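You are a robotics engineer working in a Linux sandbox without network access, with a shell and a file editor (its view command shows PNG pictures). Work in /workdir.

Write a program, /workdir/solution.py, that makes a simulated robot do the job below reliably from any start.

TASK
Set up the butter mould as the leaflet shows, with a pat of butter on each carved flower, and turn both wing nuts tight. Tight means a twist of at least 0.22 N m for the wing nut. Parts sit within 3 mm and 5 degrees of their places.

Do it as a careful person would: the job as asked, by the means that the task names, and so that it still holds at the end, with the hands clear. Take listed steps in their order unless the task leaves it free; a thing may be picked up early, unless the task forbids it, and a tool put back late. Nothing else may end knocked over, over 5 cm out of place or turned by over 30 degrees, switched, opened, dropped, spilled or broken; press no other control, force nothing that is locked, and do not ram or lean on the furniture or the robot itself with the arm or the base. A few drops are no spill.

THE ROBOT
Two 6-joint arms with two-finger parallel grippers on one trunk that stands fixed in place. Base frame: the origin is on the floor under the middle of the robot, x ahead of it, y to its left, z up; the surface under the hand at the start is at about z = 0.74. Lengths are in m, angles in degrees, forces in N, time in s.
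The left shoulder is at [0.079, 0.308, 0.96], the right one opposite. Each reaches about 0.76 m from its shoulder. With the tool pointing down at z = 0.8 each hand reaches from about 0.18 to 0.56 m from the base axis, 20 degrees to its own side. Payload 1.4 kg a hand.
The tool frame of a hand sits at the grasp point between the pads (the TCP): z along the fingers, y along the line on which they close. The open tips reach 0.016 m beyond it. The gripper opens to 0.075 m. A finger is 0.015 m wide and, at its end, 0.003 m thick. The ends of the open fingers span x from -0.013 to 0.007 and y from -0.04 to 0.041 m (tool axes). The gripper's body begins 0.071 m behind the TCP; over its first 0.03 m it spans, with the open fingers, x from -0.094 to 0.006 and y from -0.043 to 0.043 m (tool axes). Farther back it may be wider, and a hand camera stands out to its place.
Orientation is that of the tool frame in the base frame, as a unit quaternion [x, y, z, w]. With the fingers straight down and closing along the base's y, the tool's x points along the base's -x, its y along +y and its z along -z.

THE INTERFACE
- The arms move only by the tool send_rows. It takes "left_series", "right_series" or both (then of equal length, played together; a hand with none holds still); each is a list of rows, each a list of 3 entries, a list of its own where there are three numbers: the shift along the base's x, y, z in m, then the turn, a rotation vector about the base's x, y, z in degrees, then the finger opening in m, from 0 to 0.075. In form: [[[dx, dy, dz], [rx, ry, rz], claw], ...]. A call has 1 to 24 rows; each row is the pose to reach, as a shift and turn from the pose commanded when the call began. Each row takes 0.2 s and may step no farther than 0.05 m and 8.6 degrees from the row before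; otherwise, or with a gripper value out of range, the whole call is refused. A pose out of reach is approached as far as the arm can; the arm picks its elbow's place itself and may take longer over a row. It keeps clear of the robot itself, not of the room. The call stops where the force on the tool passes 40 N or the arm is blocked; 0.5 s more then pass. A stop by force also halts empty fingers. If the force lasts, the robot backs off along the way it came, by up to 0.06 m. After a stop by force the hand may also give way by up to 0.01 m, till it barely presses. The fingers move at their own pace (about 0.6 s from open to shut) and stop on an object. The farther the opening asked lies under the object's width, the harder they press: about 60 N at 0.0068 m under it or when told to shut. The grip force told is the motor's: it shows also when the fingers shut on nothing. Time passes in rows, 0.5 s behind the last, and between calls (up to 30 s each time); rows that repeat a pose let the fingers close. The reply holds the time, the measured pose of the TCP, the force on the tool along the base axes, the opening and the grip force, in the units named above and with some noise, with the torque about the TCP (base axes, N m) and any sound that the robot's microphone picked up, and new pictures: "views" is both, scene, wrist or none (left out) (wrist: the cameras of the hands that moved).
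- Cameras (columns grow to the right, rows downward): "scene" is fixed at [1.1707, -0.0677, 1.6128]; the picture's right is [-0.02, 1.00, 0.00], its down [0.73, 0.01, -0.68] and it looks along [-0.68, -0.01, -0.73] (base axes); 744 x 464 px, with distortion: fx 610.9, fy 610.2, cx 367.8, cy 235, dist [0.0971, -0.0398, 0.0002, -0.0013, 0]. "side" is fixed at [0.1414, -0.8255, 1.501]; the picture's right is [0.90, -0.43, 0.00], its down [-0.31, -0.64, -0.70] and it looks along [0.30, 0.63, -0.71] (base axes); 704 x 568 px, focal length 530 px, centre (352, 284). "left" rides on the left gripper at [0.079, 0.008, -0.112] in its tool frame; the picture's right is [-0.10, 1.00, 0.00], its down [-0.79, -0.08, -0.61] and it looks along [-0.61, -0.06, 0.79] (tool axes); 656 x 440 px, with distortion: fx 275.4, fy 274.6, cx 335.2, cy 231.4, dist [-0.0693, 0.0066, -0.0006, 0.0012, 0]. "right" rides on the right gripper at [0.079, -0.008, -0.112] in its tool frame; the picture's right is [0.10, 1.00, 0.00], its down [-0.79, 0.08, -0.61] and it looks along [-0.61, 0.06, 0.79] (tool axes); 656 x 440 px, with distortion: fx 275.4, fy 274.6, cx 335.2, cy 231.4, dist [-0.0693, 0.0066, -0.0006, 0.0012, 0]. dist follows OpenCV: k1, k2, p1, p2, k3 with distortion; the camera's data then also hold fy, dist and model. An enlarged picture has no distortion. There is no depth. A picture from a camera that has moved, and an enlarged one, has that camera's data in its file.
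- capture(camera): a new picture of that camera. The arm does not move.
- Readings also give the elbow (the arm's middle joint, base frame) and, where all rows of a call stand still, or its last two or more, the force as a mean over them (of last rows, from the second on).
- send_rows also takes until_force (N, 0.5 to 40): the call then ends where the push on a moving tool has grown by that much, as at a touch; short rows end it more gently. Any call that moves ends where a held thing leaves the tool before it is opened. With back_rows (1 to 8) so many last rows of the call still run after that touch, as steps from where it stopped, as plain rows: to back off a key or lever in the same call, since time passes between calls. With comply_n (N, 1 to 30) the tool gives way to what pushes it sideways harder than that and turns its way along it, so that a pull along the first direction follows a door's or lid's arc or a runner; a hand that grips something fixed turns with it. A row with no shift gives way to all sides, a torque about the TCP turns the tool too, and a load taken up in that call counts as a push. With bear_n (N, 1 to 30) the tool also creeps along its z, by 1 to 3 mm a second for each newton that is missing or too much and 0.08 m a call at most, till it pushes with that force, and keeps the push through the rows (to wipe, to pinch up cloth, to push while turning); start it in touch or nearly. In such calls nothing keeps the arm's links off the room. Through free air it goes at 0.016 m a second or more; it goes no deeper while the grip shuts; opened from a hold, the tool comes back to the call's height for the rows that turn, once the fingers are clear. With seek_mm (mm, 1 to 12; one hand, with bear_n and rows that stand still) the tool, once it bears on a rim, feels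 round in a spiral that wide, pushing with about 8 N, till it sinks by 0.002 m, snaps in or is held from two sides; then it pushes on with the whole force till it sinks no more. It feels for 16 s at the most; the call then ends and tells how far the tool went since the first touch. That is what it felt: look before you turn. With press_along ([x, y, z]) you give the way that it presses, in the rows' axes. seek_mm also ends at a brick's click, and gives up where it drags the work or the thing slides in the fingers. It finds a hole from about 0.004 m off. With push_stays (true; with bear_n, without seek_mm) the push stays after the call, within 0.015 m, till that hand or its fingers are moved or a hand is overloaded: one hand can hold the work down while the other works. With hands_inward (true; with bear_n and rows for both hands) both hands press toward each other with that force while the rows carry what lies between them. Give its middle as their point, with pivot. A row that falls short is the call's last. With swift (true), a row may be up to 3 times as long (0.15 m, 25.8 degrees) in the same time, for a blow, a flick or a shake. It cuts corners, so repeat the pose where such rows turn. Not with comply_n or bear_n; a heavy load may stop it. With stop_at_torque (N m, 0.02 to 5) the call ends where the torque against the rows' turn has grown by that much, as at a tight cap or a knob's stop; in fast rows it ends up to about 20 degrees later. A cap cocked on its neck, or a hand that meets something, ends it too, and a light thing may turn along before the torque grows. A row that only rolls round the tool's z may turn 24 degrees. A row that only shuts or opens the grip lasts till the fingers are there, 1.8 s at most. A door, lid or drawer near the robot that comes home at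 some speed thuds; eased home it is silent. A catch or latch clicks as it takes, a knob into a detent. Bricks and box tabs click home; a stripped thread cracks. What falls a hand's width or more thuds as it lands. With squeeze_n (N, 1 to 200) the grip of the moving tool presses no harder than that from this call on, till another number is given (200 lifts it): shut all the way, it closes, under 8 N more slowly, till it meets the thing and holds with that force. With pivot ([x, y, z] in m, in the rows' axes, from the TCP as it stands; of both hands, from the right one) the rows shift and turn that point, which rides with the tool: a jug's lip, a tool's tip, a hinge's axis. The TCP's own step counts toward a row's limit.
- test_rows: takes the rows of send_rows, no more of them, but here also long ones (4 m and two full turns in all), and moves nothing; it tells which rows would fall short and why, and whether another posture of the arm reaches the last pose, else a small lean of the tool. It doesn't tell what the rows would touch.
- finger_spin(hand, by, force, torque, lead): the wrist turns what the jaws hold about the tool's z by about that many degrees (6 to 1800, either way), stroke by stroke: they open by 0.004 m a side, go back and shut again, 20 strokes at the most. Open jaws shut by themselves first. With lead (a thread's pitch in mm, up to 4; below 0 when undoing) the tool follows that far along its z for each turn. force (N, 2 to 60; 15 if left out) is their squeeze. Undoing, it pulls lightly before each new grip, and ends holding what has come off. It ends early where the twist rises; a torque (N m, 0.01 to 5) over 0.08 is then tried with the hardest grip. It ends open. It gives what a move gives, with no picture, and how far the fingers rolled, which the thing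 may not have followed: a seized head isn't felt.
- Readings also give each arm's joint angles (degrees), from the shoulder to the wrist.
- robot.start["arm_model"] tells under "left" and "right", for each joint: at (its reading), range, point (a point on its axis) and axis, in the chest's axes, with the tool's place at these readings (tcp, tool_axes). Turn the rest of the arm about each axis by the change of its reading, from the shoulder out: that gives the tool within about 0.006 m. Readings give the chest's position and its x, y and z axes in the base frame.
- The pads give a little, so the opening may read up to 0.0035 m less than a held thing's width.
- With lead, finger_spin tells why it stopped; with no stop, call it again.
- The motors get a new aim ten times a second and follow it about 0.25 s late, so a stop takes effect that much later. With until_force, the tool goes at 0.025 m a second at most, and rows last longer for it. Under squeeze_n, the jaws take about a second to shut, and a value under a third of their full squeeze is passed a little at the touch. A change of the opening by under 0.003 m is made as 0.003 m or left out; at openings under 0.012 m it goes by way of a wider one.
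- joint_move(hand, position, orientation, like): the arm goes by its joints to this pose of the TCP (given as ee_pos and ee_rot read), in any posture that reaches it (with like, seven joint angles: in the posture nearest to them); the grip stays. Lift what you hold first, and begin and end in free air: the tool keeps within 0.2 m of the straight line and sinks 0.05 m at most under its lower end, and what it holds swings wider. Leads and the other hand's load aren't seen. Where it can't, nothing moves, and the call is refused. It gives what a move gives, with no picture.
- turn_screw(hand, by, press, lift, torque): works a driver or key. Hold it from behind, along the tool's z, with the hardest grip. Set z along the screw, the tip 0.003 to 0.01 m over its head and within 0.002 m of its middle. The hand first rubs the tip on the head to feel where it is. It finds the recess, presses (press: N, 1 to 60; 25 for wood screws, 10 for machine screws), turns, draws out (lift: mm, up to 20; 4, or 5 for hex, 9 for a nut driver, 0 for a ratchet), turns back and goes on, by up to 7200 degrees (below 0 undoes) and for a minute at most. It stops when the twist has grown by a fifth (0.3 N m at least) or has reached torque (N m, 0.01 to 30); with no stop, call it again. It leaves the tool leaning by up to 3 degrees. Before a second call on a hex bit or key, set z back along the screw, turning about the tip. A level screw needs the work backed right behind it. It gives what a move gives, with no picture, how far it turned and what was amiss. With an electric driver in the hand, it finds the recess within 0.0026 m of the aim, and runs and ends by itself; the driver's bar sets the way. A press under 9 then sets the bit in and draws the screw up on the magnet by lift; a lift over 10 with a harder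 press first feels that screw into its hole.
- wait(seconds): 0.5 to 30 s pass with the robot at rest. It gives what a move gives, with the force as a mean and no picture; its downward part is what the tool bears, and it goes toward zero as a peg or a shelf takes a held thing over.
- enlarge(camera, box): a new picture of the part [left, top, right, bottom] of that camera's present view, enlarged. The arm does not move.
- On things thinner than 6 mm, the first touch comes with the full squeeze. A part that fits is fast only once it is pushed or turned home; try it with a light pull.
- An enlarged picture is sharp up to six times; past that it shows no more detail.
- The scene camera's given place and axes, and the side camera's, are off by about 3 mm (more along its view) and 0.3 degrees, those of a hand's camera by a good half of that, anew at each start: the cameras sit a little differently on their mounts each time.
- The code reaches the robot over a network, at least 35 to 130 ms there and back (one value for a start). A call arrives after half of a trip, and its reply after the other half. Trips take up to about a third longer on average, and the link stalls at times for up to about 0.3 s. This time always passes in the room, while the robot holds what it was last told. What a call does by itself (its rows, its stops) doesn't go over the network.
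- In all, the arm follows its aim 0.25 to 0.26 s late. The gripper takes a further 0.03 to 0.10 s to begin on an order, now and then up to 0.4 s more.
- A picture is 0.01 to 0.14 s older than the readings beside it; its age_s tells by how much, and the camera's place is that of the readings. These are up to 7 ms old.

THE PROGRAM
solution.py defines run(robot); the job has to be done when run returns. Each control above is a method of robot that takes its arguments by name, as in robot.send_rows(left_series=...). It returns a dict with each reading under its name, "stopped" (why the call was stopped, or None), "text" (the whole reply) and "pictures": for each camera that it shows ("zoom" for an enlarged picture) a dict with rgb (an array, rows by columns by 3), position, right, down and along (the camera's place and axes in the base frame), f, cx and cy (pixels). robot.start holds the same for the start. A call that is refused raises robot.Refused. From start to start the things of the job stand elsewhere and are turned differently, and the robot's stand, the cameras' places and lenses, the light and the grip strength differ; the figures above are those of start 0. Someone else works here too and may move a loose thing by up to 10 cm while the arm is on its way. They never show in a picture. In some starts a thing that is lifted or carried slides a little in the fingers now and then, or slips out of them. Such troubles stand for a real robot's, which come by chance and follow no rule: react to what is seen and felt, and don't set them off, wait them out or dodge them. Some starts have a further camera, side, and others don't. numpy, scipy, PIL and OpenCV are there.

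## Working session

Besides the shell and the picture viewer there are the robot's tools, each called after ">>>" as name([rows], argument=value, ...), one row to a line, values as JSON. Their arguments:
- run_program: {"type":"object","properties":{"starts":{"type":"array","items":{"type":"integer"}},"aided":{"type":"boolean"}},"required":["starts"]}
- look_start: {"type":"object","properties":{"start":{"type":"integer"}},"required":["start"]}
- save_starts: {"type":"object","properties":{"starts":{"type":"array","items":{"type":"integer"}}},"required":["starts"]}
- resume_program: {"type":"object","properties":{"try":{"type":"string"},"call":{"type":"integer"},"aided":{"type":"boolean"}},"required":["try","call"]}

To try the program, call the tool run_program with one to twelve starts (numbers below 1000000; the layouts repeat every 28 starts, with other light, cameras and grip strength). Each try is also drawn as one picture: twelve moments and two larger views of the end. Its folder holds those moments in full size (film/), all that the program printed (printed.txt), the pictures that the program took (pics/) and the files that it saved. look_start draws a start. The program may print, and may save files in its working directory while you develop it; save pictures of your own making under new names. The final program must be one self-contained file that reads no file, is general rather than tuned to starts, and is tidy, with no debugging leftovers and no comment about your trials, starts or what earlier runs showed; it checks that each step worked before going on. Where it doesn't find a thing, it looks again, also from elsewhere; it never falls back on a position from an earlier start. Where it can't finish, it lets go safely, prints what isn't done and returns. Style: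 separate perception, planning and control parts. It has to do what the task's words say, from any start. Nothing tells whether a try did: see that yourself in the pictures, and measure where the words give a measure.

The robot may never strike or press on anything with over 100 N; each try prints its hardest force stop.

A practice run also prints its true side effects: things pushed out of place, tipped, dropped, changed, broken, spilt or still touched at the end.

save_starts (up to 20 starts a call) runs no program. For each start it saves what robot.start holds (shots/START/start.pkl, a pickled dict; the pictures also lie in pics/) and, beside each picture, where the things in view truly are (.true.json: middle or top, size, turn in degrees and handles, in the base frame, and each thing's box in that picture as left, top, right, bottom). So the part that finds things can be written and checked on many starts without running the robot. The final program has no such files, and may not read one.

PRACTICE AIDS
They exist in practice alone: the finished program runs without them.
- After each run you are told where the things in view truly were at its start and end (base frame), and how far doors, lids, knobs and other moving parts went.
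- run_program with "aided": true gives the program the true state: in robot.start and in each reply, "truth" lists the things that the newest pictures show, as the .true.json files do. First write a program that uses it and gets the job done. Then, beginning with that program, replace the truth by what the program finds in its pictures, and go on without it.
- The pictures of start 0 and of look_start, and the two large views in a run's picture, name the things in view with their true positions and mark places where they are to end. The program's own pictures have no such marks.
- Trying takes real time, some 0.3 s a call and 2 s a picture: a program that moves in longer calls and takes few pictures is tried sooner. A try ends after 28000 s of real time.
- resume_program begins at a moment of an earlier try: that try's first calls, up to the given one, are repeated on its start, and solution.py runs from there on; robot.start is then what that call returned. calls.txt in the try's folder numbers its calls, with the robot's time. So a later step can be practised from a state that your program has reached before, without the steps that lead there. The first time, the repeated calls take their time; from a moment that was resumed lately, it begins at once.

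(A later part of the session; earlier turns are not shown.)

```bash
cd /workdir; ls; wc -l src/*.py; cat solution.py; ls runs | tail -20
```

```text
dev.py
lay.py
mont.py
pics
runs
shots
solution.py
src
start0
t_ba.py
t_but.py
t_but2.py
t_but3.py
t_col.py
t_dim.py
t_dims.py
t_err.py
t_fing.py
t_fing2.py
t_fit.py
t_go.py
t_jerr.py
t_jerr2.py
t_kin.py
t_look.py
t_noise.py
t_nut.py
t_plan.py
topdown.py
v
   137 src/control.py
    51 src/explore.py
    88 src/geom.py
   140 src/harness.py
    95 src/job.py
    70 src/kin.py
   422 src/planning.py
   216 src/shapes.py
   447 src/skills.py
   289 src/vision.py
   355 src/world.py
  2310 total
import sys; sys.path.insert(0,'/workdir/src')
from harness import *
def run(robot):
    pickle.dump(robot.start,open('start.pkl','wb'))
    link=Link(robot); w=World(robot.start); fl=add_truth(w,robot.start['truth'])
    for h,H in w.hands.items(): w.observe(View(robot.start['pictures'][h]),H)
    job=DevJob(DevWorker(link,w,Planner(w,fl)))
    work(job)
    print('\n'*3+'.'*1500)
024_start3
025_start3
026_start3
027_start3
028_start3
029_start3
030_start3
031_start3
032_start3
033_start3
034_start0
034_start1
034_start2
034_start3
034_start4
034_start5
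035_start15
035_start16
035_start2
035_start9
```

```bash
cd /workdir; cat src/geom.py src/kin.py src/shapes.py
```

```text
import math

import cv2
import numpy as np
from scipy.spatial.transform import Rotation

# ---------------------------------------------------------------- geometry

UP = np.array([0.0, 0.0, 1.0])
MM = 0.001
DEG = math.pi / 180


def unit(v):
    v = np.asarray(v, float)
    return v / (np.linalg.norm(v, axis=-1, keepdims=True) + 1e-12)


def norm(v):
    return float(np.linalg.norm(v))


def exp_rot(v):
    return cv2.Rodrigues(np.asarray(v, float).reshape(3, 1))[0]


def log_rot(rot):
    return Rotation.from_matrix(rot).as_rotvec()


def rot_x(a):
    return exp_rot([a, 0, 0])


def rot_y(a):
    return exp_rot([0, a, 0])


def rot_z(a):
    return exp_rot([0, 0, a])


def pose(rot=None, pos=(0, 0, 0)):
    m = np.eye(4)
    if rot is not None:
        m[:3, :3] = rot
    m[:3, 3] = pos
    return m


def shift(x, y, z):
    return pose(None, (x, y, z))


def inv(m):
    return pose(m[:3, :3].T, -m[:3, :3].T @ m[:3, 3])


def apply(m, pts):
    return np.asarray(pts, float) @ m[:3, :3].T + m[:3, 3]


def moved(m, by=(0, 0, 0), turn=None):
    """The pose m shifted, and turned about its own origin, in the outer frame's axes."""
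    return pose(m[:3, :3] if turn is None else exp_rot(turn) @ m[:3, :3], m[:3, 3] + by)


def pose_gap(a, b):
    """Shift and turn that take pose a to pose b."""
    return b[:3, 3] - a[:3, 3], log_rot(b[:3, :3] @ a[:3, :3].T)


def yaw_of(m):
    return math.atan2(m[1, 0], m[0, 0])


def wrap(a, period=2 * math.pi):
    return (a + period / 2) % period - period / 2


def dots(path, spacing):
    path = np.array(path, float)
    return np.vstack([np.linspace(a, b, int(norm(b - a) / spacing) + 2)[:-1] for a, b in zip(path, path[1:])] + [path[-1]])


def tool_rot(heading, lean):
    """Fingers closing level, leaning from straight down toward `heading` (away from the camera)."""
    return rot_z(heading) @ rot_y(math.pi - lean)
from geom import *


class Kinematics:
    """Closed-form model of one arm. Joints: swing, shoulder, elbow, pitch, side, roll (radians)."""

    def __init__(self, model, chest):
        keep = [0, 1, 3, 4, 5, 6]
        point = np.array(model["point"])[keep] + chest
        axis = unit(np.array(model["axis"])[keep])
        at = np.array(model["at"])[keep] * DEG
        tool = pose(Rotation.from_matrix(np.array(model["tool_axes"]).T).as_matrix(), model["tcp"] + chest)
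        along = tool[:3, 2]
        wrist = point[5] + along * ((point[4] - point[5]) @ along)
        self.foot = np.array([point[0][0], point[0][1], point[1][2]])
        self.offset = norm((point[1] - point[0])[:2])
        self.upper = norm(point[2] - point[1])
        self.fore = norm(point[3] - point[2])
        self.neck = norm(wrist - point[3])
        self.wrist = apply(inv(tool), wrist) * [1, 0, 1]
        q = self.solve(tool)[0]
        natural = self.frames(q)[1]
        self.sign = np.sign((natural * axis).sum(1))
        self.zero = q - self.sign * at
        ends = np.array(model["range"])[keep] * DEG * self.sign[:, None] + self.zero[:, None]
        self.low, self.high = ends.min(1), ends.max(1)

    def solve(self, tool):
        """Joint angles for tool poses (..., 4, 4), and how far short of full stretch the arm is."""
        x, z = tool[..., :3, 0], tool[..., :3, 2]
        w = tool[..., :3, :3] @ self.wrist + tool[..., :3, 3] - self.foot
        swing = np.arctan2(w[..., 1], w[..., 0])
        c, s = np.cos(swing), np.sin(swing)
        z_out, z_side = c * z[..., 0] + s * z[..., 1], c * z[..., 1] - s * z[..., 0]
        x_out, x_side = c * x[..., 0] + s * x[..., 1], c * x[..., 1] - s * x[..., 0]
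        aim = np.arctan2(z_out, z[..., 2]) % (2 * np.pi)
        side = np.arcsin(np.clip(z_side, -1, 1))
        ca, sa = np.cos(aim), np.sin(aim)
        roll = np.arctan2(x_side * np.cos(side) - (x_out * sa + x[..., 2] * ca) * np.sin(side),
                          x_out * ca - x[..., 2] * sa)
        out = np.hypot(w[..., 0], w[..., 1]) - self.offset - self.neck * sa
        high = w[..., 2] - self.neck * ca
        span = np.hypot(out, high)
        elbow = np.arccos(np.clip((span ** 2 - self.upper ** 2 - self.fore ** 2) / (2 * self.upper * self.fore), -1, 1))
        shoulder = np.arctan2(out, high) - np.arctan2(self.fore * np.sin(elbow), self.upper + self.fore * np.cos(elbow))
        q = np.stack([swing, shoulder, elbow, aim - shoulder - elbow, side, roll], -1)
        return q, self.upper + self.fore - span

    def frames(self, q):
        """Points on the joints' axes, the axes, and the tool's pose."""
        rot = rot_z(q[0])
        points, axes = [self.foot], [UP]
        p = self.foot + rot[:, 0] * self.offset
        for angle, length in zip(q[1:4], (self.upper, self.fore, self.neck)):
            points.append(p)
            axes.append(rot[:, 1])
            rot = rot @ rot_y(angle)
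            p = p + rot[:, 2] * length
        axes.append(-rot[:, 0])
        rot = rot @ rot_x(-q[4])
        axes.append(rot[:, 2])
        rot = rot @ rot_z(q[5])
        return np.array(points + [p, p]), np.array(axes), pose(rot, p - rot @ self.wrist)

    def jacobian(self, q):
        points, axes, tool = self.frames(q)
        return np.vstack([np.cross(axes, tool[:3, 3] - points).T, axes.T])

    def from_reading(self, angles):
        return np.array(angles)[[0, 1, 3, 4, 5, 6]] * DEG * self.sign + self.zero
from geom import *
from scipy.spatial import ConvexHull


class Shape:
    """A part as the cameras see it: edges, upright cylinders, and convex solids that hide things. Built in mm."""

    def __init__(self, name, size):
        self.name, self.size = name, np.array(size) * MM
        self.lines, self.rods, self.solids = [], [], []

    def line(self, a, b, face1, face2, rounding=0.0, weight=1.0):
        self.lines.append([*np.multiply(a, MM), *np.multiply(b, MM), *face1, *face2, rounding * MM, weight])

    def prism(self, outline, low, high, rot=np.eye(3), rounding=0.0, ribs=True, inward=False, ends=(1, 1), weight=1.0):
        """Edges of an anticlockwise outline drawn out along z (of the frame rot); inward makes it a hollow."""
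        pts = np.column_stack([outline, np.zeros(len(outline))])
        ahead = np.roll(pts, -1, 0)
        sides = unit(np.cross(ahead - pts, UP)) * (-1 if inward else 1)
        for i, (a, b) in enumerate(zip(pts, ahead)):
            for z, way, end in ((low, -1, ends[0]), (high, 1, ends[1])):
                if end:
                    self.line(rot @ (a + UP * z), rot @ (b + UP * z), rot @ sides[i], rot @ UP * way * np.sign(end),
                              rounding if end > 0 else 0, weight * abs(end))
            if ribs:
                bulges = np.cross(sides[i - 1], sides[i])[2] > 0 and not inward
                self.line(rot @ (a + UP * low), rot @ (a + UP * high), rot @ sides[i - 1], rot @ sides[i],
                          rounding if bulges else 0, weight)

    def solid(self, corners):
        corners = np.array(corners, float) * MM
        self.solids.append((np.unique(ConvexHull(corners).equations.round(6), axis=0), corners))

    def block(self, xs, ys, zs):
        self.solid([(x, y, z) for x in xs for y in ys for z in zs])

    def rod(self, x, radius, low, high, rounding=0.0, ends=(-1, 1), weight=1.0):
        self.prism(circle(x, radius), low, high, rounding=rounding, ribs=False, ends=ends, weight=weight)
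        self.rods.append([x * MM, radius * MM, low * MM, high * MM, weight])
        self.solid([(*p, z) for p in circle(x, radius, 8) for z in (low, high)])

    def done(self):
        self.lines, self.rods = np.array(self.lines).reshape(-1, 14), np.array(self.rods).reshape(-1, 5)
        self.corners = np.vstack([c for _, c in self.solids])
        rim = np.vstack([self.corners, *(dots(line.reshape(2, 3), 0.012) for line in self.lines[:, :6])])
        self.rim = rim[np.unique(np.rint(rim / 0.006), axis=0, return_index=True)[1]]
        return self


def circle(x, radius, count=20):
    a = (np.arange(count) + 0.5) * 2 * math.pi / count
    radius = radius * 2 / (1 + math.cos(math.pi / count))
    return np.column_stack([x + radius * np.cos(a), radius * np.sin(a)])


def rectangle(half_x, half_y, y=0.0):
    return [(-half_x, y - half_y), (half_x, y - half_y), (half_x, y + half_y), (-half_x, y + half_y)]


STANDING = rot_x(math.pi / 2)
D = dict(bx=137, by=62, bz=24, gx=98.5, gy=29, gw=5.4, gd=6, px=39, pd=20, pr=3, ph=5, sx=118, sr=8, sh=73, tr=3.6, th=96,
         lx=98, lz=56, ls=78, lw=5.45, ld=28, lf=0.0, lr=1.15, lt=5, cx=50, cz=50, cs=29, cw=5.5, cd=23, cf=0.0,
         qx=33, qy=23, qz=12, qb=3.3, ux=32, uy=22, uz=28, ur=2, kx=33, ky=23, kz=10.5, kr=10.2, kh=32, kb=1.4,
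         ax=135, ay=14, az=14, ah=5.5, ar=1.3, nr=9, nh=12, nt=1.8, nb=4,
         w0x=8, w0z=2.4, w1x=16.9, w1z=5.3, w2x=23, w2z=16.4, w3x=19.8, w3z=23, w4x=13.4, w4z=23, w5x=7.9, w5z=12.1,
         rx=122, ry=55, rz=8, rl=20, rh=20, ri=6, ro=12)


def make_base(d=D):
    s = Shape("base", (274, 124, 120))
    s.prism(rectangle(d['bx'], d['by']), 2, d['bz'])
    s.block((-d['bx'], d['bx']), (-d['by'], d['by']), (2, d['bz'] - d['gd']))
    top = (d['bz'] - d['gd'], d['bz'])
    s.block((-d['bx'], d['bx']), (d['gw'] - d['gy'], d['gy'] - d['gw']), top)
    for way in (-1, 1):
        s.block((-d['bx'], d['bx']), (way * (d['gy'] + d['gw']), way * d['by']), top)
        s.block((way * d['gx'], way * d['bx']), (-d['by'], d['by']), top)
        s.prism(rectangle(d['gx'], d['gw'], way * d['gy']), *top, ribs=False, inward=True, ends=(0, 1))
        s.rod(way * d['sx'], d['sr'], d['bz'], d['bz'] + d['sh'])
        s.rod(way * d['sx'], d['tr'], d['bz'] + d['sh'], d['bz'] + d['th'], rounding=1, ends=(0, 1))
        for peg in (-d['pd'], d['pd']):
            s.rod(way * d['px'] + peg, d['pr'], d['bz'], d['bz'] + d['ph'], rounding=1.5)
    return s.done()


def make_board(name, half, height, slots, width, depth, flare, from_top, d):
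    s = Shape(name, (2 * half, 10, height))
    edge, floor = (height, height - depth) if from_top else (0, depth)
    notched = [p for x in slots for p in ((x - width - flare, edge), (x - width, floor), (x + width, floor),
                                          (x + width + flare, edge))]
    outline = [(-half, edge), *notched, (half, edge), (half, height - edge), (-half, height - edge)]
    t = d['lt']
    s.prism(outline[::-1] if from_top else outline, -t, t, STANDING, rounding=d['lr'])
    s.block((-half, half), (-t, t), (floor, height - edge))
    walls = [-half, *(x + w for x in slots for w in (-width - flare / 2, width + flare / 2)), half]
    for span in zip(walls[::2], walls[1::2]):
        s.block(span, (-t, t), (floor, edge))
    return s.done()


def make_long(d=D):
    return make_board("long side", d['lx'], d['lz'], (-d['ls'], 0, d['ls']), d['lw'], d['ld'], d['lf'], True, d)


def make_cross(d=D):
    return make_board("cross board", d['cx'], d['cz'], (-d['cs'], d['cs']), d['cw'], d['cd'], d['cf'], False, d)


def make_box(name, x, y, z, rounding):
    s = Shape(name, (2 * x, 2 * y, z))
    s.prism(rectangle(x, y), 0, z, rounding=rounding)
    s.block((-x, x), (-y, y), (0, z))
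    return s


def make_plate(d=D):
    return make_box("carved plate", d['qx'], d['qy'], d['qz'], 0).done()


def make_butter(d=D, squeezed=(1, 1)):
    return make_box("butter pat", d['ux'] * squeezed[0], d['uy'] * squeezed[1], d['uz'], d['ur']).done()


def make_block(d=D):
    s = make_box("pressing block", d['kx'], d['ky'], d['kz'], d['kb'])
    s.rod(0, d['kr'], d['kz'], d['kh'], rounding=d['kb'])
    return s.done()


def make_bar(d=D):
    s = make_box("press bar", d['ax'], d['ay'], d['az'], d['ar'])
    for way in (-1, 1):
        s.prism(circle(way * d['sx'], d['ah']), 0, d['az'], ribs=False, inward=True)
    return s.done()


def make_nut(d=D):
    s = Shape("wing nut", (46, 18, 23))
    s.rod(0, d['nr'], 0, d['nh'], ends=(1, 1))
    s.prism(circle(0, d['nb']), 0, d['nh'], ribs=False, inward=True)
    wing = np.array([(d[f'w{i}x'], d[f'w{i}z']) for i in range(6)])
    for outline in (wing, (wing * [-1, 1])[::-1]):
        s.prism(outline, -d['nt'], d['nt'], STANDING, rounding=0.4)
        s.solid([(x, y, z) for x, z in outline for y in (-d['nt'], d['nt'])])
    return s.done()


def make_rack(d=D):
    s = make_box("board stand", d['rx'], d['ry'], d['rz'], 1)
    for x in range(-100, 101, 50):
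        for way in (-1, 1):
            span = sorted((x + way * d['ri'], x + way * d['ro']))
            s.prism([(span[0], -d['rl']), (span[1], -d['rl']), (span[1], d['rl']), (span[0], d['rl'])], d['rz'], d['rh'],
                    rounding=1, ends=(0, 1), weight=0.3)
            s.block(span, (-d['rl'], d['rl']), (d['rz'], d['rh']))
    return s.done()


def make_mould():
    """The room that the finished mould takes up."""
    s = make_box("mould", 140, 65, 24, 0)
    s.block((-100, 100), (-53, 53), (0, 74))
    s.block((-143, 143), (-20, 20), (0, 134))
    return s.done()


def make_slate(d=D):
    return make_box("slate", 90, 50, 8, 0.5).done()


def make_leaflet():
    s = Shape("leaflet", (420, 193, 265))
    slope, front = math.radians(30), -94
    tilt = rot_x(-slope)
    s.prism([(-210, 0), (210, 0), (210, 304), (-210, 304)], -1.5, 1.5, tilt @ STANDING)
    s.lines = [[*np.add(row[:3], [0, front * MM, 0]), *np.add(row[3:6], [0, front * MM, 0]), *row[6:]] for row in s.lines]
    for low in range(0, 304, 38):
        s.solid([tilt @ (x, y, z) + (0, front, 0) for x in (-210, 210) for y in (-1.5, 1.5) for z in (low, low + 38)])
    s.prism(rectangle(210, 96), 0, 2, ribs=False, ends=(0, 1))
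    s.block((-210, 210), (-96, 96), (0, 2))
    return s.done()


FINGER_BACK = np.array([(2.5, 16), (-5.7, 15), (-8.5, 12), (-12.1, 8), (-16.6, 3), (-20.8, -3), (-26.5, -12), (-34.1, -24),
                        (-56, -40), (-80, -45), (-94, -50), (-94, -70)])
FINGER_FRONT = np.array([(6.0, 3.0, 12), (6.2, 3.9, 6), (6.4, 5.1, -2), (6.6, 6.2, -10), (6.8, 8.7, -18), (7.0, 12, -26),
                         (7.2, 15, -34), (7.2, 26, -52), (7.2, 26, -70)])


def make_finger(way):
    s = Shape("finger", (0, 0, 0))
    back = [(x, 0, z) for x, z in FINGER_BACK]
    front = [(x, way * y, z) for x, y, z in FINGER_FRONT]
    for a, b in zip(back[:7], back[1:]):
        s.line(a, b, (0, -way, 0), (-0.7, 0, 0.7))
    for a, b in zip(front[:6], front[1:]):
        s.line(a, b, (1, 0, 0), (0, way, 0))
    s.line((5, 0, 16), (5, way * 2, 16), (1, 0, 0), (0, 0, 1), weight=3)
    s.solid([(5, 0, 16), (5, way * 2, 16), (6.6, 0, -12), (-26, way * 6, -12), *back[1:7], *front[:4]])
    s.solid([(6.6, 0, -12), (7.2, 0, -70), (-26, way * 6, -12), (-70, way * 26, -60), (-70, 0, -60), back[6], *front[3:]])
    return s.done()


def make_palm():
    s = Shape("palm", (0, 0, 0))
    s.block((-94, 7), (-55, 55), (-105, -55))
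    s.block((-76, -12), (-32, 32), (-190, -105))
    return s.done()


MAKE = {"mould base": make_base, "long side": make_long, "cross board": make_cross, "carved plate": make_plate,
        "butter pat": make_butter, "pressing block": make_block, "press bar": make_bar, "wing nut": make_nut,
        "board stand": make_rack, "butter slate": make_slate, "leaflet": make_leaflet}
SHAPES = {shape.name: shape for shape in (make() for make in MAKE.values())}
FINGERS = (make_finger(-1), make_finger(1))
PALM, MOULD = make_palm(), make_mould()
```

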